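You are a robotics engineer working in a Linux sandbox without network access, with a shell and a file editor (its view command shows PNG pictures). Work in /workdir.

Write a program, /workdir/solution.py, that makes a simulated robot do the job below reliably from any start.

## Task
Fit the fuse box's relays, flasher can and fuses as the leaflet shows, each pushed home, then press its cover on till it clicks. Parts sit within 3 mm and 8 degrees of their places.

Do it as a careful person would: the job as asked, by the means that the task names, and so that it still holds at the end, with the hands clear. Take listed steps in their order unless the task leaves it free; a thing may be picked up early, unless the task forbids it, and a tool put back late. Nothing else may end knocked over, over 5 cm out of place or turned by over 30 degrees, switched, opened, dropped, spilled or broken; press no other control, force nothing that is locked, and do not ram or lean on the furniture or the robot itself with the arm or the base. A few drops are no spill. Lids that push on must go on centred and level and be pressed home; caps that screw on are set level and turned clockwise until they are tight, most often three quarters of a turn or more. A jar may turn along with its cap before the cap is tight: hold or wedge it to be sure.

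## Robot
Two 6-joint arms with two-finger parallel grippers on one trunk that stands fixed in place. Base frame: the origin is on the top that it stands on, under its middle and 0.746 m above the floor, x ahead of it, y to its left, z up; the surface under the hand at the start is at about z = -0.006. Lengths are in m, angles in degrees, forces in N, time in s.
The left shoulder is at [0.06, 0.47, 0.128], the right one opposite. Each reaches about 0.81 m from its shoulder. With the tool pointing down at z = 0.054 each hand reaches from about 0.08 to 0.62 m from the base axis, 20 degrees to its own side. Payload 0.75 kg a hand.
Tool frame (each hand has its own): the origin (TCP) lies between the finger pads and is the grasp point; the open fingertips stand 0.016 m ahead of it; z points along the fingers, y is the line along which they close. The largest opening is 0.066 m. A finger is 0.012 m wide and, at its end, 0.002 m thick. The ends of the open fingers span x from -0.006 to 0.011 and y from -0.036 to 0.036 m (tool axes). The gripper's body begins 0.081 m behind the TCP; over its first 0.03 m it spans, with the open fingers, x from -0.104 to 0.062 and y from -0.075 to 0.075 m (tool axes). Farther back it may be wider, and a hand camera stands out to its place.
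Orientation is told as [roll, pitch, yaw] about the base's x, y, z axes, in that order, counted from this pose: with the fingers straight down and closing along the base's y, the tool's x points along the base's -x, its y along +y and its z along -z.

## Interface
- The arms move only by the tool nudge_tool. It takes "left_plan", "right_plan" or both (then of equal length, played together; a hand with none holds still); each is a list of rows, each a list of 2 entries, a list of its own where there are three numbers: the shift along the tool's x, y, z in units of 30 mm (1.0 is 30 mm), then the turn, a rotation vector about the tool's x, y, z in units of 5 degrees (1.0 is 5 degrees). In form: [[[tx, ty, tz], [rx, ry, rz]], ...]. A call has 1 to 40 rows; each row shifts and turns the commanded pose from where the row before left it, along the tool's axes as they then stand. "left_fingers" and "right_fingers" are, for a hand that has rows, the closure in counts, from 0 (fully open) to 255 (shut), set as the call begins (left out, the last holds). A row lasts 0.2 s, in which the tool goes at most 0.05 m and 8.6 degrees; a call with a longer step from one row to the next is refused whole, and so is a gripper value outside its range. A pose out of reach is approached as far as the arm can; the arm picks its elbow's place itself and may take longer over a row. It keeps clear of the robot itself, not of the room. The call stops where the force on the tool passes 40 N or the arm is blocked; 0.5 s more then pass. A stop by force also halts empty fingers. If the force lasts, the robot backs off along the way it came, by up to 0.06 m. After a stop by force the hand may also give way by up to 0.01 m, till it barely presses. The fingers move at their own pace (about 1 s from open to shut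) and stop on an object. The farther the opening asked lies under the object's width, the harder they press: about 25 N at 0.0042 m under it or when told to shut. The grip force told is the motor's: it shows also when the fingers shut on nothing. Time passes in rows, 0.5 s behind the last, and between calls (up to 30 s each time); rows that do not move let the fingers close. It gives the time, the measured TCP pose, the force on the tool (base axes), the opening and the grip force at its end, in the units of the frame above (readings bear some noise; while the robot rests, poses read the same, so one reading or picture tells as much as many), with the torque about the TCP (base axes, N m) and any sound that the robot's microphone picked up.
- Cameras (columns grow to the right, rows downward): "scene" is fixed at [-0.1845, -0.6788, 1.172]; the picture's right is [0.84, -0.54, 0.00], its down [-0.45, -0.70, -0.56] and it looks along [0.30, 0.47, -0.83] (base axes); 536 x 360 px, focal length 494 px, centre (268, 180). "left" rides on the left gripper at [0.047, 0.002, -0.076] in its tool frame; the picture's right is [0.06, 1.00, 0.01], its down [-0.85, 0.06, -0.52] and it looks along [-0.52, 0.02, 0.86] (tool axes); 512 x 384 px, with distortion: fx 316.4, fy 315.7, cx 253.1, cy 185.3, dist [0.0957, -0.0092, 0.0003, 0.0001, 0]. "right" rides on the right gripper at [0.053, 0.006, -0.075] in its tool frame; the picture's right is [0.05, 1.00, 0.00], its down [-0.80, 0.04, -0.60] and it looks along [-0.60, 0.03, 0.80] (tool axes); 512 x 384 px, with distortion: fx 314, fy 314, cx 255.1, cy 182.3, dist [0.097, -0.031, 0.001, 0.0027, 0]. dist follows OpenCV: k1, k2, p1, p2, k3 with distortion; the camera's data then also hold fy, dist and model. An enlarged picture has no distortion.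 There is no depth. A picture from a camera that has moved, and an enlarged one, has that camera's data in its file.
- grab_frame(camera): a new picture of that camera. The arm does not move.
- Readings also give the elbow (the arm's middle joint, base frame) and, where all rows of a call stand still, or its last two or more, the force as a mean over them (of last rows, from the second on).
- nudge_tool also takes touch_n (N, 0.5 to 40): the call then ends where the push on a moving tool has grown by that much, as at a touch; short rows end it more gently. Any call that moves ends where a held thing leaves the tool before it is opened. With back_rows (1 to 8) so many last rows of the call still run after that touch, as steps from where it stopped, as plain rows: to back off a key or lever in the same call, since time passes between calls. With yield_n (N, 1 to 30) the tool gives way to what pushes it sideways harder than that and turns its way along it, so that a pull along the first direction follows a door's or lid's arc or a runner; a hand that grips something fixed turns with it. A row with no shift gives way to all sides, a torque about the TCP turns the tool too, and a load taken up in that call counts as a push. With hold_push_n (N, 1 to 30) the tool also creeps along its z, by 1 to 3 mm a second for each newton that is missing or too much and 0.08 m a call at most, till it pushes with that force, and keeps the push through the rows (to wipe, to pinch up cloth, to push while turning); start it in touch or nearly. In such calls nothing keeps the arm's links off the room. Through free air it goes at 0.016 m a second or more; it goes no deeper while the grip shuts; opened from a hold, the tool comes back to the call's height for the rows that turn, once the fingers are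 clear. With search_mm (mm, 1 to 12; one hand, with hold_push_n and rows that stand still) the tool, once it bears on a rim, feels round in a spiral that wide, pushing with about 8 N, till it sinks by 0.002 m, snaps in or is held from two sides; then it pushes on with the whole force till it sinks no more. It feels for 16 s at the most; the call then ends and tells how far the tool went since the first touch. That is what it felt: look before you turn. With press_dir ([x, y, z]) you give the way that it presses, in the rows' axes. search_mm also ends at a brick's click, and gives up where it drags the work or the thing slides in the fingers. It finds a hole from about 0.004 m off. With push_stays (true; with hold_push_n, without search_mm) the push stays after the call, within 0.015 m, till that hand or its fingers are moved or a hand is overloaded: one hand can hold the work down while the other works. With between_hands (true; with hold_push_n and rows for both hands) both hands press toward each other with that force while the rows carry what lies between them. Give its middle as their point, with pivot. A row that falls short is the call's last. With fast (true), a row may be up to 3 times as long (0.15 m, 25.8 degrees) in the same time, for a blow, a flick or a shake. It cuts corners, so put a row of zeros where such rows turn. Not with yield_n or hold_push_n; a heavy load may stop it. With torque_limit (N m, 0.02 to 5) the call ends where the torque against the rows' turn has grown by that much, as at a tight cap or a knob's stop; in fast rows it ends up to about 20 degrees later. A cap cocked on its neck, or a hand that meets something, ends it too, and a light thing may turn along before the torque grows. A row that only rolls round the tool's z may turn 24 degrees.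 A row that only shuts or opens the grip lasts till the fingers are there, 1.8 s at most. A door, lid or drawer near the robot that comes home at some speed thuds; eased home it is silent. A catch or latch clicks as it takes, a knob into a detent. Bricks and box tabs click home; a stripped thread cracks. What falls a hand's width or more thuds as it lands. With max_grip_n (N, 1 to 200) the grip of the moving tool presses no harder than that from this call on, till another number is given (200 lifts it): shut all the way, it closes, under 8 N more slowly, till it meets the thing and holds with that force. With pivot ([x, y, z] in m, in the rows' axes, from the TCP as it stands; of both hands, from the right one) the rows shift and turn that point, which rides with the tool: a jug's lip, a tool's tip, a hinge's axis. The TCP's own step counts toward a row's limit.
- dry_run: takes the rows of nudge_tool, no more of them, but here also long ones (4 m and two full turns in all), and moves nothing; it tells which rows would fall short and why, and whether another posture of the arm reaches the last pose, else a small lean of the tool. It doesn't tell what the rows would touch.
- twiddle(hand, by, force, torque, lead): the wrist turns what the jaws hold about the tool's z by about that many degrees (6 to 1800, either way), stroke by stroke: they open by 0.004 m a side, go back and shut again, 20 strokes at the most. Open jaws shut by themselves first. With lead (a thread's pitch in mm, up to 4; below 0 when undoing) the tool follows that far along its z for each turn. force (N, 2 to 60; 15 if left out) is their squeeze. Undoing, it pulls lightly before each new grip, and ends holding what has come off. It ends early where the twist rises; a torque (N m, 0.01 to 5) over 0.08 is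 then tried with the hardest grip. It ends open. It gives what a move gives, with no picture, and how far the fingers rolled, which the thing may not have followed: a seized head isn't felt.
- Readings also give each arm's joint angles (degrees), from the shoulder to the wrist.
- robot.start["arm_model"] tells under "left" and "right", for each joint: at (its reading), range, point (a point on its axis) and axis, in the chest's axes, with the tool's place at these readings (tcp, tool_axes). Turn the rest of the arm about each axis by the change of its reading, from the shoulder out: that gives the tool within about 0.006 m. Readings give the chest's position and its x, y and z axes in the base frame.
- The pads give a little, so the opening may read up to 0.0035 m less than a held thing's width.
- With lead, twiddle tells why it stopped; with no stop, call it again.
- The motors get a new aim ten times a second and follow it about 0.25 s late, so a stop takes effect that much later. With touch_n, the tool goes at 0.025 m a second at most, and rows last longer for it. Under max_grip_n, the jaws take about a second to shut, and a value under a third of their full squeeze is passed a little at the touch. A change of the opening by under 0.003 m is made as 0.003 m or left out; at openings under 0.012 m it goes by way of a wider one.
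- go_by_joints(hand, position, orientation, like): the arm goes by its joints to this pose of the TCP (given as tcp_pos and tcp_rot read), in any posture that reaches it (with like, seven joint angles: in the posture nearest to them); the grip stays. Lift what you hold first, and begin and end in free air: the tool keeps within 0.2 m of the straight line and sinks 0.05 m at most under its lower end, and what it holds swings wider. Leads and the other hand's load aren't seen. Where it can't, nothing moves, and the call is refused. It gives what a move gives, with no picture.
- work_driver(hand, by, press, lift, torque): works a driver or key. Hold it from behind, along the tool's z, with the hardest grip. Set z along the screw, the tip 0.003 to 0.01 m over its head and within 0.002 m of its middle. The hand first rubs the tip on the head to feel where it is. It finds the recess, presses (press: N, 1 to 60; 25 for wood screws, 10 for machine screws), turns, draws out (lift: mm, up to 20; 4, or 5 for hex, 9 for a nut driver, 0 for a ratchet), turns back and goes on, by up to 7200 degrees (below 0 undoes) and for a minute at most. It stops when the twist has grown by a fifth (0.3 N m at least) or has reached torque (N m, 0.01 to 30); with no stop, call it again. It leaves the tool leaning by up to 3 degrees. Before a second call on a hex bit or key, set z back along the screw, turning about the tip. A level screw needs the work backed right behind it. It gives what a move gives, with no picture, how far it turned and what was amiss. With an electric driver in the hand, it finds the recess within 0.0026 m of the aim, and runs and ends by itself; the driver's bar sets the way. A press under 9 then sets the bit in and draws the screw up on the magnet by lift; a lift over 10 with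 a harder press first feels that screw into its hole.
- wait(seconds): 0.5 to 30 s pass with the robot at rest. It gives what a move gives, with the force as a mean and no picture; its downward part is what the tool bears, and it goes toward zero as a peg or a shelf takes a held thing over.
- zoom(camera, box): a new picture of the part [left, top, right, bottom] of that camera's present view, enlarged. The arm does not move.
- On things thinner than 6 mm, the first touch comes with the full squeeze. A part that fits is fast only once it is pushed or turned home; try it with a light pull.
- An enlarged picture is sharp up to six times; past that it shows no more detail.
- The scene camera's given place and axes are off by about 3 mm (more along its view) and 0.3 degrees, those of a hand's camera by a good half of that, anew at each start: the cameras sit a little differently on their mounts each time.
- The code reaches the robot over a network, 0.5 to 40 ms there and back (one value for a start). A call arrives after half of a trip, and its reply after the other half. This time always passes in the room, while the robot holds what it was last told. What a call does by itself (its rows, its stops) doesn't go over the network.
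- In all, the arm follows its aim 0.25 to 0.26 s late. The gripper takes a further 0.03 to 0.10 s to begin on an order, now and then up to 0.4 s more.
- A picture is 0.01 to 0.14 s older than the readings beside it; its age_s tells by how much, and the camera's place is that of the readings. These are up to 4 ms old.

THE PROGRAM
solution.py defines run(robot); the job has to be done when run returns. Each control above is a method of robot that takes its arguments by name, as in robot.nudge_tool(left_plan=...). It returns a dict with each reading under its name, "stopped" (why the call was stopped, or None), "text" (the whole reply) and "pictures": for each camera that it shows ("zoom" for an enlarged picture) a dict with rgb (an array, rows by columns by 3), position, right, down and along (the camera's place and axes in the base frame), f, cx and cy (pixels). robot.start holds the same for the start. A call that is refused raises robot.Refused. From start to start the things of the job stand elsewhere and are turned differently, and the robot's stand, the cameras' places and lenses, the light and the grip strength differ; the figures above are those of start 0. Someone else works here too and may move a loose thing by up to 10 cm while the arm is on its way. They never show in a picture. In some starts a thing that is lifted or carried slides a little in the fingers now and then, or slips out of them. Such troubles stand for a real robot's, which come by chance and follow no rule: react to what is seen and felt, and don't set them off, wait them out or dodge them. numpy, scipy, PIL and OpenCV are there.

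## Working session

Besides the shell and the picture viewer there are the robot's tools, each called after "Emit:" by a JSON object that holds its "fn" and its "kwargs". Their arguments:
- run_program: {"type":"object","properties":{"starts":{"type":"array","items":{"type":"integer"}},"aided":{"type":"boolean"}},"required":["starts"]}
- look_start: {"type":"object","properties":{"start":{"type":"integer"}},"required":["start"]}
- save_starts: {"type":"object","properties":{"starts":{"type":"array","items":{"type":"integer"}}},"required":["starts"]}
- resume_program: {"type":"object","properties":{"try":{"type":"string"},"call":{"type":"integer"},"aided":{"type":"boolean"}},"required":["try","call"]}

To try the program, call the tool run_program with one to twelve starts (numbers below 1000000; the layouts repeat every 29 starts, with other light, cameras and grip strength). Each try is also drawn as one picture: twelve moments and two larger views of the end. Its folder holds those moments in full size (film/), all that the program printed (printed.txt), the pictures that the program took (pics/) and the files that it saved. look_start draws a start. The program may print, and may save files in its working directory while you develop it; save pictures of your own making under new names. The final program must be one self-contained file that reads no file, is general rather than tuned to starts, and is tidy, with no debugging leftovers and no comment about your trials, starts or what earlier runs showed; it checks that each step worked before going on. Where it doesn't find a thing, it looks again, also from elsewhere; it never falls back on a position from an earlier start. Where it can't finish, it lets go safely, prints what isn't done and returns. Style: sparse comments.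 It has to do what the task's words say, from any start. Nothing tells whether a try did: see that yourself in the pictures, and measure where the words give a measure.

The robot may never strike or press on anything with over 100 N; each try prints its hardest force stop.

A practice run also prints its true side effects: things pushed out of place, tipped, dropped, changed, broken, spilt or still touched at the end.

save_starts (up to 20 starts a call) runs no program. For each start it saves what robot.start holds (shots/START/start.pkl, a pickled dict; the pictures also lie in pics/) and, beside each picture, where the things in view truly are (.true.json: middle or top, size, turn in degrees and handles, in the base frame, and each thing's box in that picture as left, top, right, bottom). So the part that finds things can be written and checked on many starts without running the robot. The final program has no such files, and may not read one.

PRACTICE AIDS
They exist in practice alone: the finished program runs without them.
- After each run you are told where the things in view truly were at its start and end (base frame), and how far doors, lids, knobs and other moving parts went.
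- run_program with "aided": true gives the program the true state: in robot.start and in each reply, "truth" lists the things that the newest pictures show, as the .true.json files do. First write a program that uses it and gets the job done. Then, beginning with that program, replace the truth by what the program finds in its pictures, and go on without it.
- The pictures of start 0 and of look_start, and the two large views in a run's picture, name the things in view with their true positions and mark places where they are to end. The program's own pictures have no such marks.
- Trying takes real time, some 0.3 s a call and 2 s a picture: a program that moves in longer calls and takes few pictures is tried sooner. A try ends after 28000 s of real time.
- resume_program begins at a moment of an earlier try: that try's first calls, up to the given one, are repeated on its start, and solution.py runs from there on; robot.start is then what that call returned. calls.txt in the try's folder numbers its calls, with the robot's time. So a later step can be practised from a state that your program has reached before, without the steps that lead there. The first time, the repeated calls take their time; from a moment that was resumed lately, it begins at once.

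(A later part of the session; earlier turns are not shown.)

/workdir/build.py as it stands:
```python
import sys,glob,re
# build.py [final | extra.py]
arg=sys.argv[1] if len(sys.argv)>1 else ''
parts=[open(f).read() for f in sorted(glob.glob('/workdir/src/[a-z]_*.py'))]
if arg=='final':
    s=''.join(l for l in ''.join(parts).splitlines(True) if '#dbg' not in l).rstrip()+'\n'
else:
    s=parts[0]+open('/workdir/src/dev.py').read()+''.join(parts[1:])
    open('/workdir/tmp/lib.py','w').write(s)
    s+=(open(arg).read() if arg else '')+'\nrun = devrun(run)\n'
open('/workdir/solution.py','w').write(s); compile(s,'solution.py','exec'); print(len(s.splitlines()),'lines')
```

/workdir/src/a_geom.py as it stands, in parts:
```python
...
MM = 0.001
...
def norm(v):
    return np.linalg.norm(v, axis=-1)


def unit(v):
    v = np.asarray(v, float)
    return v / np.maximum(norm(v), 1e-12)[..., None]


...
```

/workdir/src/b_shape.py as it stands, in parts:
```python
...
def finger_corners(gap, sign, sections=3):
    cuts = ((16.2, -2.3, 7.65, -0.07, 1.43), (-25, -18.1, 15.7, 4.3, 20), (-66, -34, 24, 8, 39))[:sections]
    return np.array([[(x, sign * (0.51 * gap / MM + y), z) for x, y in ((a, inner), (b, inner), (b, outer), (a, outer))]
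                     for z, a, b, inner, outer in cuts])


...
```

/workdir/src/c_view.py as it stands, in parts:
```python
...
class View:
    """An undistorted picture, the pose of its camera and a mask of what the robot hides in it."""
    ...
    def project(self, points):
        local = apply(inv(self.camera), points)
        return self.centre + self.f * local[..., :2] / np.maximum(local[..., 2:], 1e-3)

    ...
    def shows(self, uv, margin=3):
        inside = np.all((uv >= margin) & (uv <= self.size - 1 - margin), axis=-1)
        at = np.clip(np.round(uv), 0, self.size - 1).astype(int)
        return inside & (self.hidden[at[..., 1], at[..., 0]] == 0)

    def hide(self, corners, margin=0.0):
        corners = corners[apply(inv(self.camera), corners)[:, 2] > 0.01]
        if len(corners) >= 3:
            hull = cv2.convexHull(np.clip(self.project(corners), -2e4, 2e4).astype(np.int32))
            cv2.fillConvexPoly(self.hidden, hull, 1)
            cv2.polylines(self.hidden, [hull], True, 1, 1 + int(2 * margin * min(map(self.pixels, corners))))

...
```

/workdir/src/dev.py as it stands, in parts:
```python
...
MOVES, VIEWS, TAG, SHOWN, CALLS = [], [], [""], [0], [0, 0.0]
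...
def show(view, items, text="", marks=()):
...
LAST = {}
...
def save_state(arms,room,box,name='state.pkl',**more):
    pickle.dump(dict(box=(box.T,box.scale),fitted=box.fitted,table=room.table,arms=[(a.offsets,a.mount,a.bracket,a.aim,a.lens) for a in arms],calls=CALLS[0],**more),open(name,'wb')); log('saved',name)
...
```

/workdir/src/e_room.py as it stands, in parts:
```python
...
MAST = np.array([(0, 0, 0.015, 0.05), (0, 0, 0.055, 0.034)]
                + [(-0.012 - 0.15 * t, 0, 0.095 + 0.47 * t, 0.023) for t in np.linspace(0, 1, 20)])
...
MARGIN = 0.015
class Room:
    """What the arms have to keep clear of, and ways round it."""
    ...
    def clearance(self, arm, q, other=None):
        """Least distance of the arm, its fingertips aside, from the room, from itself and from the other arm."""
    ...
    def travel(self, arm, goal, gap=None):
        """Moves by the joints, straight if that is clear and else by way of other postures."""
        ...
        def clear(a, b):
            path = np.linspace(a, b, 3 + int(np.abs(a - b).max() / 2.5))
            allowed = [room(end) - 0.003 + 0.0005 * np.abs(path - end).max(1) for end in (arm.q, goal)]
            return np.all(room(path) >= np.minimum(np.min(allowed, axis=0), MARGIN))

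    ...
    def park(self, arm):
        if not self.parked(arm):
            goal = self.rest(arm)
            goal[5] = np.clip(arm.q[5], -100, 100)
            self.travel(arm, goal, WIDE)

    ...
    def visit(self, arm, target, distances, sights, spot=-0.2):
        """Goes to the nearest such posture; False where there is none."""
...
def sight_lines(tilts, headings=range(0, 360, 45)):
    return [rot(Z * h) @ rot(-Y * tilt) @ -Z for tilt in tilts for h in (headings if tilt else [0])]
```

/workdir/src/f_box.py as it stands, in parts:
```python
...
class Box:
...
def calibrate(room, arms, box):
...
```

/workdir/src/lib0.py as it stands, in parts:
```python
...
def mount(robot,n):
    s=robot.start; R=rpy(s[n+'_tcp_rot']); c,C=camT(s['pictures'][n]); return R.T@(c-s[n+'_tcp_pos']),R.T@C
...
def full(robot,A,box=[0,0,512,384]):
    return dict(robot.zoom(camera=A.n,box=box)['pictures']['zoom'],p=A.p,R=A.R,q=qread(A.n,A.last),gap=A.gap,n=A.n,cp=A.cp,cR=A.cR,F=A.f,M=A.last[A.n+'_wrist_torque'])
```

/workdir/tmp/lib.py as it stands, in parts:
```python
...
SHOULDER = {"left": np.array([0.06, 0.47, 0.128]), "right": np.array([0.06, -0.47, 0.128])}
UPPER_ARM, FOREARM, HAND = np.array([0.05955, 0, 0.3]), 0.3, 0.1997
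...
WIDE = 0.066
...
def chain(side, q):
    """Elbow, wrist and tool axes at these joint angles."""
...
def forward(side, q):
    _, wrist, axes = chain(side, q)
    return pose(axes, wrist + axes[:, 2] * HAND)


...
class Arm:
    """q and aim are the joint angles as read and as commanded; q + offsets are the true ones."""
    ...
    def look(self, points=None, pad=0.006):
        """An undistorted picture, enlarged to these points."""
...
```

```bash
cd /workdir && cat runs/015_start9/log.txt | cut -c1-200; ls runs/015_start9; cat tmp/v.py tmp/off.py tmp/truth.py
```

```text
[3 79s] v001 3 find 0.73 [ 376.89 -269.5     8.05]
[3 79s] plan right side 1.2 [1. 0. 0.] [0. 0. 1.] {('l', 'head'): (np.float64(0.0), None), ('r', 'head'): (np.float64(0.8), None)}
[5 81s] v002 5 pre 0.70 [ 0.3 -0.2  3.  -1.4 -1.7  0.5]
[7 82s] v003 7 pre 0.70 [-0.7  1.3 -0.1  0.1 -0.1 -0.4]
[8 84s]   in right err [-1.47 -1.51  0.39 -0.14  0.16  0.32] F [-0.6  1.   1.3] lag [ 0.22 -0.09 -0.4  -0.11 -0.47  0.44] gap 0.0401
[11 88s] meet head 1.2924 [0.26 0.   0.11] [ 57.96  11.93 106.85  48.22  29.52 112.48] [-56.29   8.27 110.09 -50.63  30.9  153.32] 0.0129
[14 92s] v004 14 own 0.74 0.74 [-0.1  0.1 -0.6 -0.  -0.1 -0.1] [-0.1  0.1 -0.6 -0.1 -0.1 -0.1]
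[16 93s] v005 16 taker 0.67 [ 0.4  0.3 -0.4  1.4  0.6  0.3]
[17 95s]   in left err [-0.97  0.48 -2.61 -0.17  0.09 -0.08] F [-2.2  3.8  0.1] lag [-0.23 -0.37 -1.25  0.76 -0.12 -1.1 ] gap 0.0445
[18 96s]   in left err [-0.35  0.21  1.05 -0.07  0.08  0.03] F [ 0.9  0.  -2.6] lag [-0.08 -1.69 -1.07  0.28  0.12 -0.46] gap 0.0445
[22 100s] v006 22 giver 0.77 0.72 [ 0.6 -0.9  0.7 -2.6 -0.1  0.5]
[22 100s] saved state0.pkl
[24 106s] v007 24 box 0.84 n140 [ 0.4  0.5  0.3  0.   0.  -0.5]
[25 106s] v008 25 own 0.69 0.74 [ 0.8 -0.7 -0.4  2.5  0.3 -0.5] [ 0.7 -0.9  0.3  3.2  2.  -0.5]
[27 109s]   low left err [-0.25  0.23  0.57  0.09 -0.15 -0.06] F [ 0.8 -1.1  2.2] lag [ 0.17 -0.34 -0.27 -0.14 -0.28  0.17] gap 0.0252
[28 109s] v009 28 own 0.68 0.74 [-0.1 -0.2  0.2  0.6 -0.4 -0. ] [ 0.  -0.2  0.5  0.5  1.8 -0. ]
[28 109s]   trim [ 0.8  -0.93 -0.    0.08] height 4.8094
[29 110s]   trim [-0.19 -0.8   0.01  0.14] height 4.4201
[30 111s]   trim [-0.2  -0.77  0.01 -0.26] height 4.4203
[31 112s]   trim [ 0.89  1.01 -0.02  0.05] height 4.5832
[32 112s]   trim [ 0.26  0.71 -0.01  0.15] height 4.5971
[33 113s]   trim [-1.41 -1.48  0.01  0.05] height 4.4425
[34 114s]   entered [ 0.7   1.38  8.15 -0.01  1.81  0.05] [-0.6  0.6  1.7]
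[35 116s]   again [ 1.3   0.7   7.64 -0.11  1.79  0.14] [ 1.  -1.6  5.8]
[36 117s]   push 14.0 [ 0.29  0.65  4.22 -0.08  2.01  0.43] [-1.4  0.8  9.6] 0.0252 False
[37 118s]   push 20.0 [ 0.14  0.78  2.42 -0.35  1.85  0.41] [ 0.5 -1.1 18. ] 0.0252 False
[38 119s]   push 26.0 [ 0.14  0.84  2.12 -0.25  1.87  0.41] [ 0.  -0.3 20.6] 0.0252 False
[39 120s]   push 32.0 [ 0.29  0.94 -1.57 -0.06  1.92  0.4 ] [ 0.1 -2.  22.1] 0.0252 False
[40 121s]   push 36 [ 0.39  0.94 -1.67 -0.06  1.92  0.4 ] [ 0.8  0.  32.1] 0.0252 False
[41 122s] home (np.float64(-0.0016699003033198677), False)
[45 126s] v010 45 box 0.88 n124 [-1.   0.4  0.3  0.   0.   0.6]
[47 128s] v011 47 find 0.77 [ 281.93 -336.81   10.27]
[47 128s] plan right side 2.8 [ 1. -0.  0.] [ 0.  0. -1.] {('l', 'head'): (np.float64(4.0), 'foot'), ('r', 'head'): (np.float64(0.0), None)}
[49 131s] v012 49 pre 0.77 [ 2.1  1.   0.7 -0.3 -0.7  0.2]
[51 132s] v013 51 pre 0.78 [-0.2  0.8  0.4  0.  -0.2 -0.4]
[52 134s]   in right err [-0.19 -0.22 -0.12 -0.03  0.11  0.32] F [ 1.5 -0.3  3.2] lag [ 0.09 -0.11 -0.2  -0.1  -0.4   0.15] gap 0.0401
[55 138s] meet foot 1.3568 [0.26 0.   0.11] [ 56.98  11.25 111.63  54.13  27.02 104.5 ] [-57.12  12.11 108.   -52.22  28.65 -24.65] 0.0131
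[59 146s] v014 59 own 0.73 0.69 [ 0.   0.1  0.6 -0.3  0.7  0. ] [-0.2  0.1  0.4 -0.3  4.4  0.1]
[61 147s] v015 61 taker 0.64 [ 1.   1.6  0.9 -0.3  1.9 -1.2]
[62 149s]   in left err [-1.28  0.79  0.32  0.02 -0.04 -0.24] F [-2.8  2.9  0.3] lag [-0.32 -0.23 -1.21 -0.03 -0.12 -0.08] gap 0.0449
[66 153s] v016 66 giver 0.86 0.00 [ 0.9 -0.5  1.7  0.4 -2.2 -0. ]
[66 153s] meet head 1.6294 [0.26 0.   0.15] [ -51.06   20.23  124.6  -137.6    63.88   23.62] [ 49.03  18.9  128.3  133.93  65.53 -29.62] 0.0318
[69 159s] v017 69 own 0.72 0.72 [ 0.5 -0.1  1.2 -0.6 -0.4  0. ] [ 0.5 -0.1  1.2 -0.6 -0.4  0. ]
[71 160s] v018 71 taker 0.70 [ 0.1 -0.3  0.2 -0.1  0.3  0.5]
[72 162s]   in right err [ 1.31  0.64 -0.29  0.34 -0.12 -0.26] F [-1.7 -3.4  2.4] lag [ 0.05 -0.43 -1.14 -0.21 -0.2   0.65] gap 0.0442
[76 166s] v019 76 giver 0.68 0.56 [ 0.7  0.9  1.2 -0.  -0.7 -0.6]
[76 166s] saved state4.pkl
[78 170s] v020 78 box 0.84 n123 [4.2 0.8 0.5 0.  0.  0.3]
[79 170s] v021 79 own 0.66 0.66 [ 0.6 -0.  -0.6 -0.2  0.5  0.6] [ 0.6 -0.  -0.6 -0.1  0.4  0.6]
[81 174s]   low right err [ 1.75  0.95  0.86  0.03 -0.3   0.02] F [0.4 1.3 1.2] lag [ 0.02 -0.27 -0.46  0.19 -0.21 -0.19] gap 0.0252
[82 174s] v022 82 own 0.69 0.69 [ 0.1  0.  -0.2  0.2 -0.1 -0.2] [ 0.1  0.  -0.2  0.2 -0.1 -0.2]
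[82 174s]   trim [-1.23  0.05  0.02 -0.25] height 5.6421
[83 175s]   trim [ 0.64  0.3  -0.02  0.1 ] height 5.3435
[84 175s]   trim [ 0.49  0.02 -0.01  0.1 ] height 5.3291
[85 177s]   entered [ 0.25  1.29 10.57 -0.4   0.17 -0.1 ] [-2.9 -5.6  7.7]
[86 178s]   again [ 0.25  1.29 10.57 -0.4   0.17 -0.1 ] [-2.5 -4.4  9.3]
[88 179s] v023 88 own 0.68 0.68 [-0.   0.  -0.  -0.  -0.1 -0. ] [-0.   0.  -0.  -0.  -0.1 -0. ]
[89 180s]   low right err [ 0.5   1.76  1.66  0.1  -0.21 -0.08] F [ 2.6  4.5 -0.6] lag [-0.3  -2.03  0.13  0.14 -0.55 -0.45] gap 0.0252
[90 180s] v024 90 own 0.69 0.69 [ 0.  -0.  -0.   0.1  0.   0. ] [ 0.  -0.  -0.   0.1  0.  -0. ]
[90 180s]   trim [-0.07 -0.57  0.    0.04] height 6.4606
[91 182s]   entered [ 0.26  0.79 10.7  -0.47  0.14 -0.09] [-3.4 -6.5  9.2]
[92 183s]   again [ 0.26  0.79 10.6  -0.47  0.14 -0.09] [ 0.9  1.1 12.9]
[94 184s] v025 94 own 0.68 0.68 [-0.  -0.   0.1 -0.1  0.   0.1] [-0.  -0.   0.1 -0.1  0.   0.1]
[95 185s]   low right err [ 0.25  0.34 -0.5   0.04 -0.17 -0.1 ] F [0.4 0.3 1.2] lag [-0.34 -0.37 -0.43  0.23 -0.   -0.55] gap 0.0252
[96 185s] v026 96 own 0.68 0.69 [ 0.   0.  -0.1 -0.  -0.  -0.1] [ 0.   0.  -0.1 -0.  -0.  -0.2]
[96 185s]   trim [ 0.06  0.31 -0.   -0.  ] height 4.2651
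[97 187s]   entered [-1.42 -0.1   7.34 -0.53  0.45  0.07] [-2.  -2.   1.2]
[98 188s]   push 14.0 [-2.46 -2.21  0.52 -1.21  0.95  0.08] [0.1 1.3 5.7] 0.0252 False
[99 189s]   push 20.0 [-2.33 -2.19  0.37 -0.97  0.69  0.08] [-0.2 -1.8 20.4] 0.0252 False
[100 190s]   push 26.0 [-2.35 -2.3  -0.04 -0.77  0.72  0.18] [-3.  -6.  22.8] 0.0252 False
[101 191s]   push 32.0 [-2.45 -2.   -0.24 -0.77  0.72  0.18] [-2.6 -3.6 27.7] 0.0252 False
[102 192s]   push 36 [-2.45 -2.   -0.24 -0.77  0.72  0.18] [-2.3 -4.4 32.3] 0.0252 False
[103 194s] home (np.float64(-0.00023771317116105112), False)
[107 197s] v027 107 box 0.88 n125 [-2.3 -1.2  0.4 -0.  -0.  -0.5]
[109 199s] v028 109 find 0.67 [ 202.64 -295.44    9.02]
[109 199s] plan right side 1.722 [ 1.   -0.01  0.  ] [0. 0. 1.] {('l', 'head'): (np.float64(0.5), None), ('r', 'head'): (np.float64(0.0), None)}
[111 204s] v029 111 pre 0.60 [ 0.3  1.1  2.4 -0.7 -0.7 -0.2]
[113 205s] v030 113 pre 0.59 [-0.3  0.2 -0.1  0.3  0.3 -0.1]
[114 207s]   in right err [-0.92 -1.27 -2.43 -0.11  0.03 -0.  ] F [1.2 0.  1.6] lag [ 0.   -0.15 -0.36  0.34  0.03 -0.27] gap 0.0401
[117 211s] meet head 1.5057 [0.26 0.   0.11] [ 58.61  12.45 106.18  47.35  28.64 113.18] [-55.58   7.78 110.1  -50.11  31.13 -26.24] 0.0118
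[120 220s] v031 120 own 0.50 0.62 [ 0.3  0.3  1.3  5.6  3.1 -1.2] [ 0.7  0.1 -0.1  8.6  0.  -0.7]
[122 222s] v032 122 taker 0.72 [ 0.3  0.9 -0.5  0.3 -0.5  0.3]
[123 224s]   in left err [-0.53  1.54 -2.18  0.15  0.34 -0.37] F [-2.4  3.7  0.2] lag [-0.47 -0.35 -1.19  0.97 -0.68 -0.81] gap 0.0442
[124 224s]   in left err [ 0.38 -0.38  1.09  0.07 -0.41  0.17] F [-1.4  0.5 -2.5] lag [-0.15 -1.67 -1.02  0.18 -0.13  0.01] gap 0.0442
[128 229s] v033 128 giver 0.66 0.73 [-1.  -1.6 -0.4 -0.   1.4 -2.6]
[128 229s] saved state3.pkl
[131 234s] v034 131 box 0.87 n91 [-1.5 -0.7 -0.1  0.   0.  -0.2]
[132 234s] v035 132 own 0.68 0.69 [-2.5  0.  -1.4  0.4 -0.5  0.1] [-2.5  0.1 -1.3  0.2 -0.4  0.4]
[134 237s]   low left err [ 0.64 -0.4   3.72 -0.39 -0.04  0.19] F [  5.1 -11.1   0. ] lag [ 0.04 -2.03 -0.89  0.17  0.23 -0.14] gap 0.0248
[135 237s] v036 135 own 0.69 0.69 [-0.   0.   0.1 -0.1  0.   0. ] [-0.   0.   0.1 -0.1  0.   0.1]
[135 237s]   trim [-0.03 -0.68 -0.   -0.19] height 8.3391
[136 238s]   trim [-0.16 -0.53 -0.    0.25] height 7.8587
[137 240s]   entered [ 0.49  0.59 10.08  0.54  0.23 -0.25] [-1.4  3.8  0.8]
[138 241s]   again [ 0.59  0.58  9.28  0.54  0.23 -0.16] [ 1.8 -6.   5.5]
[140 242s] v037 140 own 0.67 0.67 [-0.1 -0.2  0.3  0.4 -0.   0.2] [-0.1 -0.2  0.3  0.5 -0.1  0.4]
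[141 243s]   low left err [-0.55 -0.11 -2.89 -0.15 -0.09  0.16] F [  4.2 -10.2   0.1] lag [-0.17 -1.17 -1.95  0.44  1.06 -0.03] gap 0.0248
[142 243s] v038 142 own 0.70 0.70 [ 0.   0.   0.  -0.2  0.1  0.2] [ 0.  -0.  -0.1 -0.  -0.1  0.9]
[142 243s]   trim [ 0.75 -0.26  0.01  0.09] height 1.7412
[143 244s]   trim [0.36 0.42 0.01 0.13] height 4.5801
[144 246s]   entered [ 0.39 -0.63 11.4   0.2  -0.11 -0.13] [ 0.8 -0.6  1.5]
[145 247s]   again [ 0.77 -0.26 10.    0.3  -0.09 -0.13] [-1.4  3.7 -0.1]
[147 248s] v039 147 own 0.67 0.68 [ 0.1  0.4  0.5 -0.7 -0.1 -0.2] [ 0.1  0.4  0.6 -0.9 -0.1 -0.6]
[148 249s]   low left err [ 0.84 -0.88  2.61 -0.11 -0.07  0.12] F [  3.9 -10.6   0.6] lag [ 0.07 -2.1  -0.5   0.16 -0.18  0.2 ] gap 0.0248
[149 249s] v040 149 own 0.69 0.69 [ 0.   0.   0.  -0.2  0.  -0.1] [ 0.   0.   0.  -0.2  0.1 -0.7]
[149 249s]   trim [-0.12 -0.2  -0.   -0.17] height 7.2328
[150 251s]   entered [ 1.12 -1.39 11.    0.55 -0.01  0.19] [-2.9  7.9  2.7]
[151 252s]   again [ 1.15 -1.44 10.99  0.35 -0.05  0.17] [ 2.2 -6.7 10.1]
[153 253s] v041 153 own 0.68 0.68 [-0.1  0.   0.  -0.  -0.1  0. ] [-0.1  0.   0.  -0.  -0.1  0.1]
[154 254s]   low left err [ 0.9  -0.91 -0.38 -0.17  0.08  0.12] F [  5.4 -12.   -0.1] lag [-0.01 -2.33 -0.24  0.26 -0.12 -0.33] gap 0.0248
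[155 254s] v042 155 own 0.71 0.71 [-0.   0.   0.  -0.1 -0.   0. ] [-0.   0.   0.  -0.1 -0.   0.2]
[155 254s]   trim [-0.43  0.07 -0.01 -0.07] height 4.3235
[156 256s]   entered [ 1.14  0.9  10.51  0.29  0.02  0.07] [ 1.  -1.5  3. ]
[157 257s]   again [ 1.12  1.02  8.02  0.31 -0.07 -0.14] [ 2.5 -6.1  5.3]
[159 258s] v043 159 own 0.65 0.66 [ 0.1  0.2 -0.3 -0.6 -0.  -0.1] [ 0.1  0.2 -0.3 -0.6 -0.  -0.9]
[160 259s]   low left err [ 0.86 -1.16  1.63  0.01 -0.19 -0.13] F [  4.1 -10.2   0.5] lag [ 0.07 -2.44  0.13 -0.   -0.48 -0.09] gap 0.0252
[161 259s] v044 161 own 0.68 0.68 [ 0.  -0.  -0.  -0.1  0.   0. ] [ 0.  -0.  -0.1  0.  -0.  -0.6]
[161 259s]   trim [-0.18 -0.22  0.    0.12] height 6.5583
[162 260s]   entered [ 2.11 -0.79 10.78  0.26 -0.13 -0.16] [-2.2  5.3  2.8]
[163 262s]   again [ 2.09 -0.78 10.79  0.27 -0.23 -0.16] [ 3.1 -7.2 11.6]
[165 263s] v045 165 own 0.67 0.68 [-0.1 -0.   0.   0.1 -0.   0.2] [-0.1 -0.   0.1  0.1 -0.   0.7]
[166 264s]   low left err [-0.19 -1.78  1.3  -0.39  0.    0.14] F [  5.  -10.5   0.1] lag [-0.23 -2.06 -0.58  0.21  0.17 -0.2 ] gap 0.0252
[167 264s] v046 167 own 0.68 0.68 [ 0.   0.  -0.1 -0.1 -0.  -0.1] [ 0.   0.  -0.1 -0.1 -0.  -0.8]
[167 264s]   trim [ 0.77  0.85 -0.01 -0.27] height 6.1936
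[168 265s]   trim [ 0.91 -1.2   0.03  0.09] height 6.2948
[169 266s]   trim [-0.54  0.66 -0.03  0.08] height 10.4988
[170 266s]   trim [-0.32  0.8  -0.02 -0.31] height 9.6915
[171 267s]   trim [ 0.3  -1.03  0.02  0.08] height 9.5956
[172 268s]   trim [-0.69  0.62 -0.03  0.08] height 9.5013
[173 269s]   entered [-1.06 -0.85 11.01  0.47 -0.16 -0.1 ] [-2.2  5.3  2.4]
[174 270s]   again [-1.07 -0.82 11.02  0.39 -0.28 -0.11] [ 1.4 -5.  11.1]
[175 271s] Traceback (most recent call last):
  File "solution.py", line 128, in run
    try: job(Counted(robot))
         ~~~^^^^^^^^^^^^^^^^
  File "solution.py", line 1273, in run
    log('home',H.push_home(A,H.set_in(A,seat))); H.let_go(A)
                             ~~~~~~~~^^^^^^^^
  File "solution.py", line 1238, in set_in
    raise Trouble(f"the {part.kind} doesn't enter its seat")
<run_path>.Trouble: the can doesn't enter its seat

[175 271s] cpu 16.0808
calls.txt
data.pkl
film
film.png
log.txt
pics
printed.txt
solution.py
state0.pkl
state3.pkl
state4.pkl
v001.jpg
v002.jpg
v003.jpg
v004.jpg
v005.jpg
v006.jpg
v007.jpg
v008.jpg
v009.jpg
v010.jpg
v011.jpg
v012.jpg
v013.jpg
v014.jpg
v015.jpg
v016.jpg
v017.jpg
v018.jpg
v019.jpg
v020.jpg
v021.jpg
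v022.jpg
v023.jpg
v024.jpg
v025.jpg
v026.jpg
v027.jpg
v028.jpg
v029.jpg
v030.jpg
v031.jpg
v032.jpg
v033.jpg
v034.jpg
v035.jpg
v036.jpg
v037.jpg
v038.jpg
v039.jpg
v040.jpg
v041.jpg
v042.jpg
v043.jpg
v044.jpg
v045.jpg
v046.jpg
import sys,cv2,numpy as np,glob
# v.py rundir cols scale numbers/ranges
d=glob.glob(f'/workdir/runs/{sys.argv[1]}')[0]; cols=int(sys.argv[2]); sc=float(sys.argv[3]); ns=[]
for a in sys.argv[4:]:
    a=[int(x) for x in a.split('-')]; ns+=range(a[0],a[-1]+1)
ims=[cv2.imread(f'{d}/v{n:03d}.jpg') for n in ns]; ims=[cv2.resize(i,None,fx=sc*min(768/i.shape[1],576/i.shape[0]),fy=sc*min(768/i.shape[1],576/i.shape[0]),interpolation=cv2.INTER_AREA) for i in ims if i is not None]
H=max(i.shape[0] for i in ims); W=max(i.shape[1] for i in ims)
ims=[np.pad(i,((0,H-i.shape[0]),(0,W-i.shape[1]),(0,0))) for i in ims]
while len(ims)%cols: ims.append(ims[0]*0)
cv2.imwrite('/workdir/tmp/m.png',np.vstack([np.hstack(ims[i:i+cols]) for i in range(0,len(ims),cols)]))
exec(open('/workdir/tmp/lib.py').read()); exec(open('/workdir/tmp/dbg.py').read())
def mk(d):
    v=View(dict(rgb=cv2.imdecode(d['jpg'],1),f=d['f'],cx=d['cx'],cy=d['cy']),d['camera']); v.hidden=np.unpackbits(d['hidden']).reshape(v.hidden.shape); v.d=d; v.number=d['n']; return v
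def views(run,tag=None): return {d['n']:mk(d) for d in pickle.load(open(glob.glob(f'/workdir/runs/{run}/data.pkl')[0],'rb'))['views'] if tag is None or d['tag'].startswith(tag)}
def log(*a): print(*a)
s_=open('/workdir/tmp/g2.py').read(); exec(s_[s_.index('def tune'):s_.index('def box(')])
import json,sys,glob
def truth(s):
    T=[]
    for c in ['scene','left','right']:
        for t in json.load(open(f'shots/{s}/pics/000_{c}.true.json'))['things']:
            if not any(u['name']==t['name'] and u['centre']==t['centre'] for u in T): T.append(t)
    return T
if __name__=='__main__':
    for s in list(range(31))+[58]:
        T=truth(s)
        print(s,len(T),[ (t['name'][-5:],t['centre'],t['size'],t['yaw']) for t in T if 'box' in t['name']])
        print('     ',sorted(set((t['name'].split()[-1],tuple(t['size']),t['tilt']) for t in T if 'box' not in t['name'])))
```

```bash
cd /workdir && python tmp/v.py 015_start9 3 0.7 20 21 27 31-36
```

```text
(no output)
```

View /workdir/tmp/m.png

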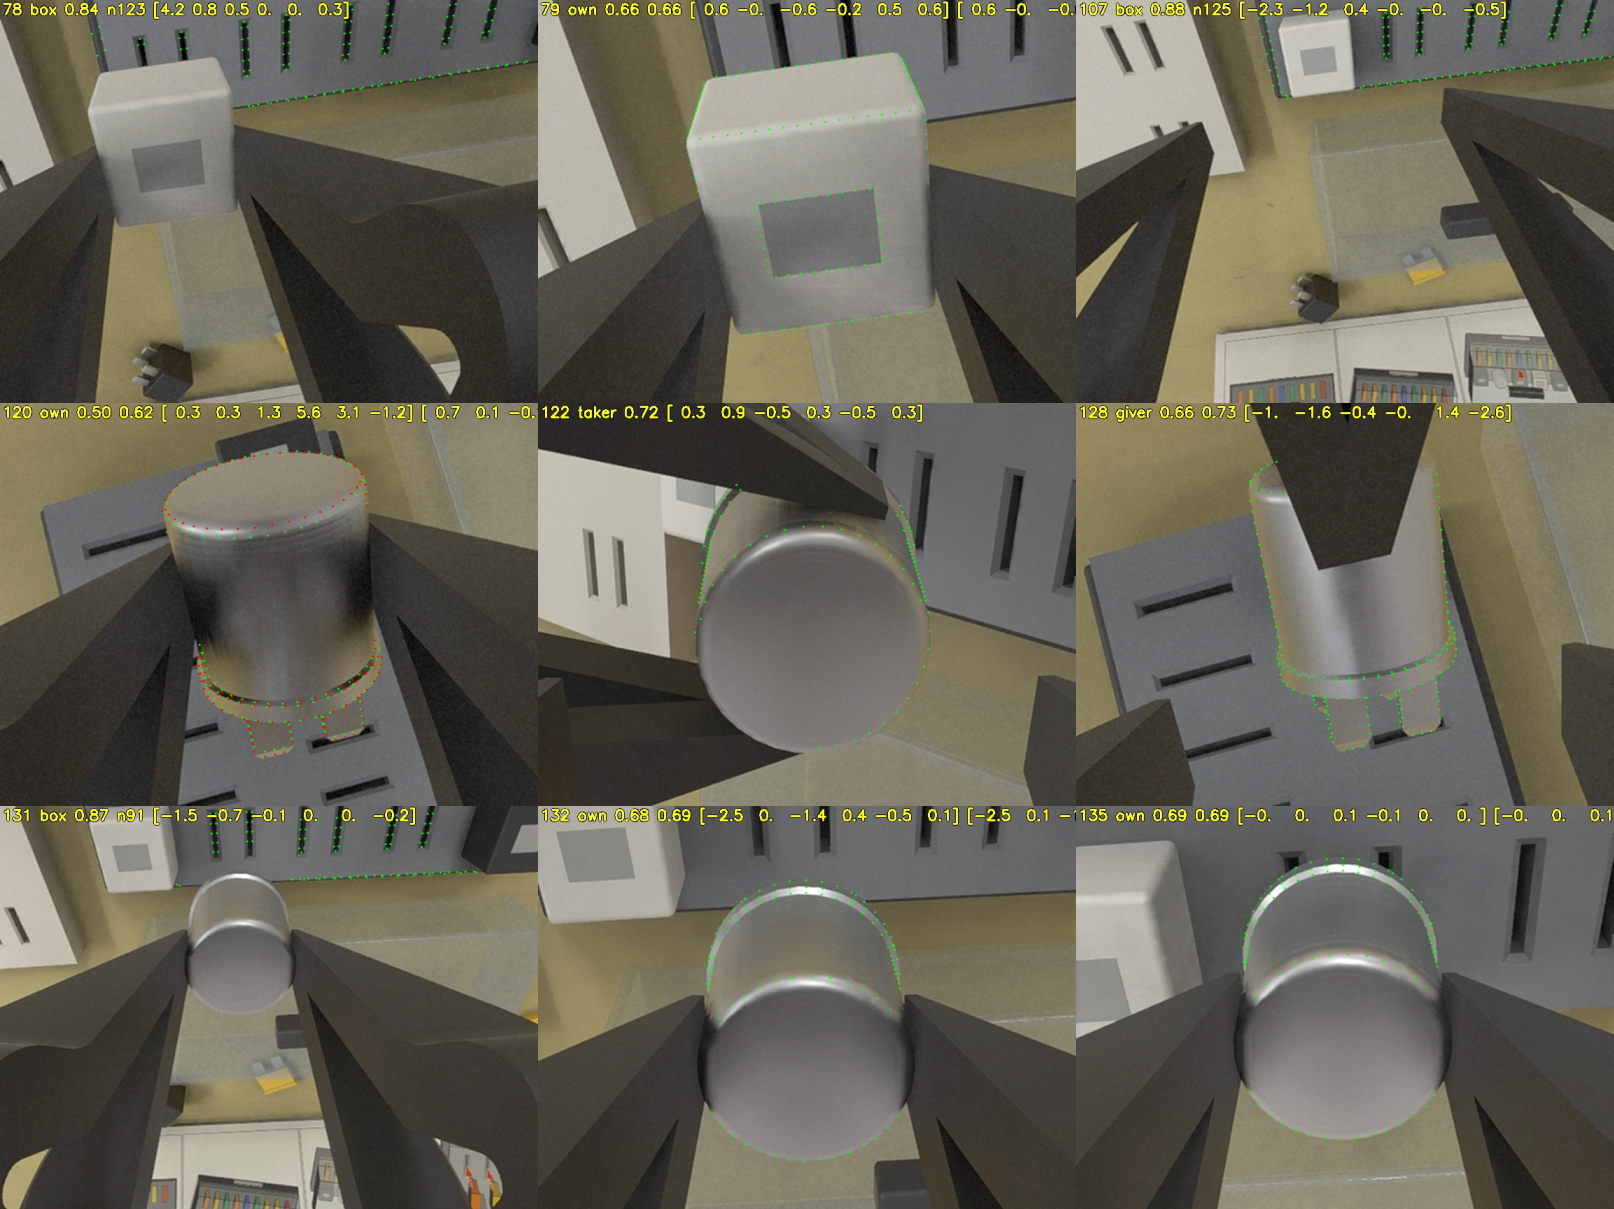

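```bash
cd /workdir && ls runs/002_start1/pics | head -40; ls runs/004_start9/pics | head; cat tmp/mont.py tmp/dbg.py; python - <<'E'
import json
print(json.dumps(json.load(open('shots/9/pics/000_scene.true.json')))[:2500])
E
```

```text
000_left.json
000_left.png
000_right.json
000_right.png
000_scene.json
000_scene.png
000_left.json
000_left.png
000_right.json
000_right.png
000_scene.json
000_scene.png
002_scene.json
002_scene.png
003_zoom.json
003_zoom.png
import pickle,sys,numpy as np,cv2
def mont(ids,cam,out,cols=3):
    ims=[]
    for s in ids:
        d=pickle.load(open(f'shots/{s}/start.pkl','rb'))
        im=d['pictures'][cam]['rgb'][...,::-1].copy()
        p=d['pictures'][cam]
        print(s,im.shape,p['position'],p['along'],p['f'])
        im=cv2.resize(im,(536,360))
        cv2.putText(im,str(s),(5,20),0,0.7,(0,255,255),2)
        ims.append(im)
    while len(ims)%cols: ims.append(ims[0]*0)
    cv2.imwrite(out,np.vstack([np.hstack(ims[i:i+cols]) for i in range(0,len(ims),cols)]))
if __name__=='__main__':
    mont(range(int(sys.argv[1]),int(sys.argv[2])),sys.argv[3],'tmp/m.png')
import pickle,glob,sys,time
import numpy as np,cv2
np.set_printoptions(suppress=True,linewidth=200,precision=2)
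def draw(view,items,k=1,text='',gain=1.0):
    im=cv2.resize(view.rgb[...,::-1].copy(),None,fx=k,fy=k,interpolation=cv2.INTER_CUBIC)
    if gain!=1: im=(255*(im/255.)**(1/gain)).astype(np.uint8)
    cs,_=cv2.findContours(cv2.resize(view.hidden,None,fx=k,fy=k,interpolation=cv2.INTER_NEAREST),cv2.RETR_LIST,cv2.CHAIN_APPROX_SIMPLE); cv2.drawContours(im,cs,-1,(255,0,255),1)
    for (shape,T),col in zip(items,[(0,255,0),(0,0,255),(255,255,0),(255,0,0)]*9):
        uv=view.outline(shape,T)[2]
        for u in (uv+0.5)*k-0.5:
            if np.abs(u).max()<5000: cv2.circle(im,tuple(np.round(u*16).astype(int).tolist()),12,col,-1,cv2.LINE_AA,4)
    cv2.putText(im,text,(3,14),0,0.45,(0,0,0),3); cv2.putText(im,text,(3,14),0,0.45,(0,255,255),1)
    return im
def sheet(ims,cols,out='/workdir/tmp/m.png',sc=1):
    H=max(i.shape[0] for i in ims); W=max(i.shape[1] for i in ims)
    ims=[np.pad(i,((0,H-i.shape[0]),(0,W-i.shape[1]),(0,0))) for i in ims]
    while len(ims)%cols: ims.append(ims[0]*0)
    im=np.vstack([np.hstack(ims[i:i+cols]) for i in range(0,len(ims),cols)])
    cv2.imwrite(out,im if sc==1 else cv2.resize(im,None,fx=sc,fy=sc,interpolation=cv2.INTER_AREA))
{"time_s": 0.0, "things": [{"name": "fuse box", "centre": [0.25, -0.016, 0.01], "size": [0.202, 0.096, 0.028], "yaw": -82.0, "tilt": 0, "foot_top_z": [-0.004, 0.024], "box": [233, 174, 329, 257]}, {"name": "red fuse", "centre": [0.055, 0.093, -0.001], "size": [0.008, 0.028, 0.032], "yaw": 22.0, "tilt": 87, "foot_top_z": [-0.006, 0.004], "box": [283, 304, 304, 323]}, {"name": "yellow fuse", "centre": [0.386, 0.181, -0.001], "size": [0.008, 0.028, 0.032], "yaw": 119.0, "tilt": 87, "foot_top_z": [-0.006, 0.004], "box": [168, 205, 185, 221]}, {"name": "yellow fuse", "centre": [0.451, -0.003, -0.001], "size": [0.008, 0.028, 0.032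], "yaw": -148.0, "tilt": 87, "foot_top_z": [-0.006, 0.004], "box": [222, 152, 238, 165]}, {"name": "green fuse", "centre": [0.16, -0.044, -0.001], "size": [0.008, 0.028, 0.032], "yaw": -46.0, "tilt": 87, "foot_top_z": [-0.006, 0.004], "box": [309, 231, 323, 246]}, {"name": "blue fuse", "centre": [0.161, -0.147, -0.001], "size": [0.008, 0.028, 0.032], "yaw": 119.0, "tilt": 87, "foot_top_z": [-0.006, 0.004], "box": [345, 207, 361, 223]}, {"name": "orange fuse", "centre": [0.144, 0.087, -0.001], "size": [0.008, 0.028, 0.032], "yaw": -36.0, "tilt": 87, "foot_top_z": [-0.006, 0.004], "box": [263, 268, 277, 284]}, {"name": "green fuse", "centre": [0.442, 0.089, -0.001], "size": [0.008, 0.028, 0.032], "yaw": -1.0, "tilt": 87, "foot_top_z": [-0.006, 0.004], "box": [192, 172, 208, 186]}, {"name": "yellow fuse", "centre": [0.385, 0.233, -0.001], "size": [0.008, 0.028, 0.032], "yaw": 63.0, "tilt": 87, "foot_top_z": [-0.006, 0.004], "box": [147, 218, 162, 231]}, {"name": "orange fuse", "centre": [0.384, 0.295, -0.001], "size": [0.008, 0.028, 0.032], "yaw": 73.0, "tilt": 87, "foot_top_z": [-0.006, 0.004], "box": [120, 231, 136, 246]}, {"name": "black relay", "centre": [0.379, -0.27, 0.009], "size": [0.026, 0.026, 0.034], "yaw": -47.0, "tilt": 90, "foot_top_z": [-0.004, 0.022], "box": [329, 123, 341, 139]}, {"name": "white relay", "centre": [0.284, -0.336, 0.009], "size": [0.026, 0.026, 0.034], "yaw": 166.0, "tilt": 90, "foot_top_z": [-0.004, 0.022], "box": [370, 133, 386, 150]}, {"name": "black relay", "centre": [0.478, -0.091, 0.009], "size": [0.026, 0.026, 0.034], "yaw": -123.0, "tilt": 90, "foot_top_z": [-0.004, 0.022], "box": [248, 128, 261, 142]}, {"name": "flasher can", "centre": [0.204, -0.294, 0.009], "size": [0.028, 0.028, 0.039], "yaw": -34.0, "tilt": 92, "foot_top_z": [-0.005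, 0.024], "box": [382, 161, 396, 179]}, {"name": "black relay",
```

```bash
cd /workdir && cat > src/i_find.py <<'E'
# ---------------------------------------------------------------- finding the loose parts

CELLS = np.array(list(itertools.product(np.arange(0.03, 0.62, 0.025), np.arange(-0.6, 0.61, 0.025))))


def outlooks(room, arm, cells):
    """Random clear postures that look down, and which places on the table the camera sees from each."""
    toward = -np.sign(SHOULDER[arm.side][1])
    low, high = np.array([(-50, -40, 30, -45, 40, -170), (100, 45, 140, 45, 120, 170)])
    pool = room.dice.uniform(low, high, (6000, 6)) * [toward, 1, 1, 1, 1, 1]
    _, wrist, axes = chain(arm.side, pool + arm.offsets)
    eyes = wrist + axes @ (arm.mount[:3, 3] + Z * HAND)
    fit = (np.abs(eyes[:, 2] - room.table - 0.32) < 0.05) & ((axes @ arm.mount[:3, :3] @ unit([0, -0.25, 1]))[:, 2] < -0.85)
    pool = pool[fit][room.clearance(arm, pool[fit]) > 2 * MARGIN][:300]
    view = View(arm.lens, arm.mount)
    for sign in (-1, 1):
        view.hide(finger_corners(WIDE, sign).reshape(-1, 3) * MM, 0.008)
    posts = np.r_[MAST[:12], [np.r_[SHOULDER[side][:2], z, 0.07] for side in SHOULDER for z in (0.03, 0.1)]]
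    seen = []
    for q in pool:
        view.camera = forward(arm.side, q + arm.offsets) @ arm.mount
        sight = unit(cells - view.camera[:3, 3])
        miss = norm(np.cross(sight[:, None], posts[:, :3] - view.camera[:3, 3])) - posts[:, 3]
        seen.append(view.shows(view.project(cells), 32) & (sight[:, 2] < -0.72) & (miss.min(1) > 0.01))
    return [(arm, q, mask) for q, mask in zip(pool, seen)]


def survey(room, arms, cells):
    """Yields an arm at one posture after another until its camera has faced all of these places."""
    cells = np.c_[cells, np.full(len(cells), room.table)]
    pool, unseen = [item for arm in arms for item in outlooks(room, arm, cells)], np.ones(len(cells), bool)
    while pool:
        arm, q, seen = max(pool, key=lambda item: (item[2] & unseen).sum() / (500 + norm(item[1] - item[0].q)))
        if (seen & unseen).sum() < 2:
            return
        unseen &= ~seen
        room.park(arm.other)
        room.travel(arm, q, WIDE)
        yield arm


E
cat > src/t6.py <<'E'
def run(robot):
    arms=[Arm(robot,s) for s in ('left','right')]; arms[0].other,arms[1].other=arms[1],arms[0]
    room,box=Room(),Box()
    calibrate(room,arms,box); save_state(arms,room,box); VIEWS.clear()
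    TAG[0]='leaf'
    for y in (-0.15,0.15):
        A=arms[y<0]; room.park(A.other)
        if room.visit(A,np.array([0.6,y,room.table+0.07]),(0.42,0.38,0.33),sight_lines((55,62),(-15,0,15)),-0.22):
            show(A.look(),[])
    done=[]
    for A in survey(room,arms,CELLS):
        TAG[0]='wide'; v=A.look(); show(v,[]); TAG[0]='zoom'
        for t in LAST.get('truth',[]):
            c=np.array(t['centre'])
            if t['name'].split()[-1] in ('fuse','relay','can') and v.shows(v.project(c),25) and sum(norm(c-d)<0.01 for d in done)<1:
                done.append(c); A.look(c+room.dice.normal(size=3)*0.004,0.035); VIEWS[-1]['target']=t
E
python build.py src/t6.py; grep -n truth src/e*.py src/t[123].py | head
```

```text
1321 lines
```

Emit:
{"fn": "run_program", "kwargs": {"starts": [0,22], "aided": true}}

```text
start 0: the program ran to its end; ended at 164 s after 102 calls; force stops 0; side effects: none; picture: runs/016_start0/film.png
truly, at the start (base frame, m): fuse box middle [0.269, -0.13, 0.008], turned -94.0 degrees; red fuse middle [0.408, 0.042, -0.002], turned 113.0 degrees; yellow fuse middle [0.109, 0.145, -0.002], turned 111.0 degrees; yellow fuse middle [0.316, 0.254, -0.002], turned 178.0 degrees; green fuse middle [0.17, 0.113, -0.002], turned -174.0 degrees; blue fuse middle [0.221, 0.186, -0.002], turned -77.0 degrees; orange fuse middle [0.291, 0.068, 0.017], turned 87.0 degrees; green fuse middle [0.494, 0.106, -0.002], turned 166.0 degrees; yellow fuse middle [0.127, -0.173, -0.002], turned -174.0 degrees; orange fuse middle [0.132, 0.061, -0.002], turned 162.0 degrees; black relay middle [0.043, -0.194, 0.007], turned -157.0 degrees; white relay middle [0.417, -0.281, 0.007], turned -8.0 degrees; black relay middle [0.035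, -0.265, 0.007], turned -142.0 degrees; flasher can middle [0.138, -0.079, 0.008], turned 124.0 degrees; black relay middle [0.356, -0.3, 0.007], turned -153.0 degrees; fuse box cover middle [0.401, -0.122, 0.023], turned 86.0 degrees
truly, at the end (base frame, m): fuse box middle [0.269, -0.13, 0.008], turned -94.0 degrees; red fuse middle [0.408, 0.042, -0.002], turned 113.0 degrees; yellow fuse middle [0.109, 0.145, -0.002], turned 111.0 degrees; yellow fuse middle [0.316, 0.254, -0.002], turned 178.0 degrees; green fuse middle [0.17, 0.113, -0.002], turned -174.0 degrees; blue fuse middle [0.221, 0.186, -0.002], turned -77.0 degrees; orange fuse middle [0.291, 0.068, 0.017], turned 87.0 degrees; green fuse middle [0.494, 0.106, -0.002], turned 166.0 degrees; yellow fuse middle [0.127, -0.173, -0.002], turned -174.0 degrees; orange fuse middle [0.132, 0.061, -0.002], turned 162.0 degrees; black relay middle [0.043, -0.194, 0.007], turned -157.0 degrees; white relay middle [0.417, -0.281, 0.007], turned -8.0 degrees; black relay middle [0.035, -0.265, 0.007], turned -142.0 degrees; flasher can middle [0.138, -0.079, 0.008], turned 124.0 degrees; black relay middle [0.356, -0.3, 0.007], turned -153.0 degrees; fuse box cover middle [0.401, -0.122, 0.023], turned 86.0 degrees

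start 22: the program ran to its end; ended at 157 s after 102 calls; force stops 0; side effects: none; picture: runs/016_start22/film.png
truly, at the start (base frame, m): fuse box middle [0.293, 0.019, 0.007], turned -81.0 degrees; red fuse middle [0.089, 0.114, -0.004], turned 42.0 degrees; yellow fuse middle [0.116, 0.233, -0.004], turned -3.0 degrees; yellow fuse middle [0.351, 0.367, -0.004], turned 141.0 degrees; green fuse middle [0.466, 0.303, -0.004], turned -10.0 degrees; blue fuse middle [0.16, 0.253, -0.004], turned 88.0 degrees; orange fuse middle [0.129, 0.04, -0.004], turned -180.0 degrees; green fuse middle [0.394, 0.247, -0.004], turned 51.0 degrees; yellow fuse middle [0.154, 0.184, -0.004], turned 114.0 degrees; orange fuse middle [0.171, 0.098, -0.004], turned 18.0 degrees; black relay middle [0.445, -0.08, 0.006], turned -92.0 degrees; black relay middle [0.313, -0.256, 0.006], turned -104.0 degrees; flasher can middle [0.423, -0.143, 0.007], turned -78.0 degrees; black relay middle [0.315, -0.14, 0.019], turned 90.0 degrees; fuse box cover middle [0.405, 0.06, 0.022], turned -80.0 degrees; fuse block middle [0.272, 0.244, 0.002], turned 97.0 degrees
truly, at the end (base frame, m): fuse box middle [0.293, 0.019, 0.007], turned -81.0 degrees; red fuse middle [0.089, 0.114, -0.004], turned 42.0 degrees; yellow fuse middle [0.116, 0.233, -0.004], turned -3.0 degrees; yellow fuse middle [0.351, 0.367, -0.004], turned 141.0 degrees; green fuse middle [0.466, 0.303, -0.004], turned -10.0 degrees; blue fuse middle [0.16, 0.253, -0.004], turned 88.0 degrees; orange fuse middle [0.129, 0.04, -0.004], turned -180.0 degrees; green fuse middle [0.394, 0.247, -0.004], turned 51.0 degrees; yellow fuse middle [0.154, 0.184, -0.004], turned 114.0 degrees; orange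 fuse middle [0.171, 0.098, -0.004], turned 18.0 degrees; black relay middle [0.445, -0.08, 0.006], turned -92.0 degrees; white relay middle [0.065, -0.074, 0.006], turned -144.0 degrees; black relay middle [0.313, -0.256, 0.006], turned -104.0 degrees; flasher can middle [0.423, -0.143, 0.007], turned -78.0 degrees; black relay middle [0.315, -0.14, 0.019], turned 90.0 degrees; fuse box cover middle [0.405, 0.06, 0.022], turned -80.0 degrees
```

```bash
cd /workdir; grep -h "calib \[" runs/016*/log.txt; tail -n 25 runs/016_start0/log.txt; python tmp/v.py 016_start0 4 0.52 18-37
```

```text
[36 76s] calib [ 3.29 13.67  7.9   0.29 -0.05 -1.04 -1.44] [ 0.41 -0.26  0.04 -0.29 -1.22 -1.75 -0.88  1.34 -1.    0.11 -0.06 -0.12] [ 0.32  0.14 -0.58  0.26 -1.97  1.04 -1.71  1.46 -1.    0.18 -0.01  0.04] rms [0.9  0.77 0.86 1.01 2.86 0.65] 17 [0.09 0.12 0.19 0.09 0.09 0.11] box [ 276.75 -128.52   23.72] -93.9725 0.9456 -0.0046
[36 77s] calib [11.49 -6.97 -6.64 -0.13  0.11 -2.99  0.72] [-0.15 -0.04  0.11 -0.52 -1.23 -2.79 -0.74  1.   -0.05  0.14  0.08 -0.13] [-0.32  0.17  0.38  0.15 -0.41  2.4   0.08  1.35  2.55 -0.12 -0.06  0.2 ] rms [0.46 0.76 0.87 0.92 1.18 0.48] 17 [0.11 0.17 0.12 0.05 0.08 0.18] box [293.73  18.11  19.91] -81.2287 0.9672 -0.0091
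[32 68s] v015 32 calib 0.93 [1.35 0.19]
[34 72s] v016 34 calib 0.88 [0.66 0.5 ]
[36 76s] v017 36 calib 0.91 [0.9  0.29]
[36 76s] calib [ 3.29 13.67  7.9   0.29 -0.05 -1.04 -1.44] [ 0.41 -0.26  0.04 -0.29 -1.22 -1.75 -0.88  1.34 -1.    0.11 -0.06 -0.12] [ 0.32  0.14 -0.58  0.26 -1.97  1.04 -1.71  1.46 -1.    0.18 -0.01  0.04] rms [0.9  0.77 0.86 1.01 2.86 0.65] 17 [0.09 0.12 0.19 0.09 0.09 0.11] box [ 276.75 -128.52   23.72] -93.9725 0.9456 -0.0046
[36 76s] saved state.pkl
[39 85s] v018 39 
[42 90s] v019 42 
[45 96s] v020 45 
[50 100s] v021 50 
[53 103s] v022 53 
[59 105s] v023 59 
[66 110s] v024 66 
[69 115s] v025 69 
[73 119s] v026 73 
[78 123s] v027 78 
[81 128s] v028 81 
[84 134s] v029 84 
[86 138s] v030 86 
[89 143s] v031 89 
[91 146s] v032 91 
[94 153s] v033 94 
[97 157s] v034 97 
[100 161s] v035 100 
[102 164s] v036 102 
[102 164s] cpu 19.2536[ WARN:0@0.101] global loadsave.cpp:275 findDecoder imread_('/workdir/runs/016_start0/v037.jpg'): can't open/read file: check file path/integrity
```

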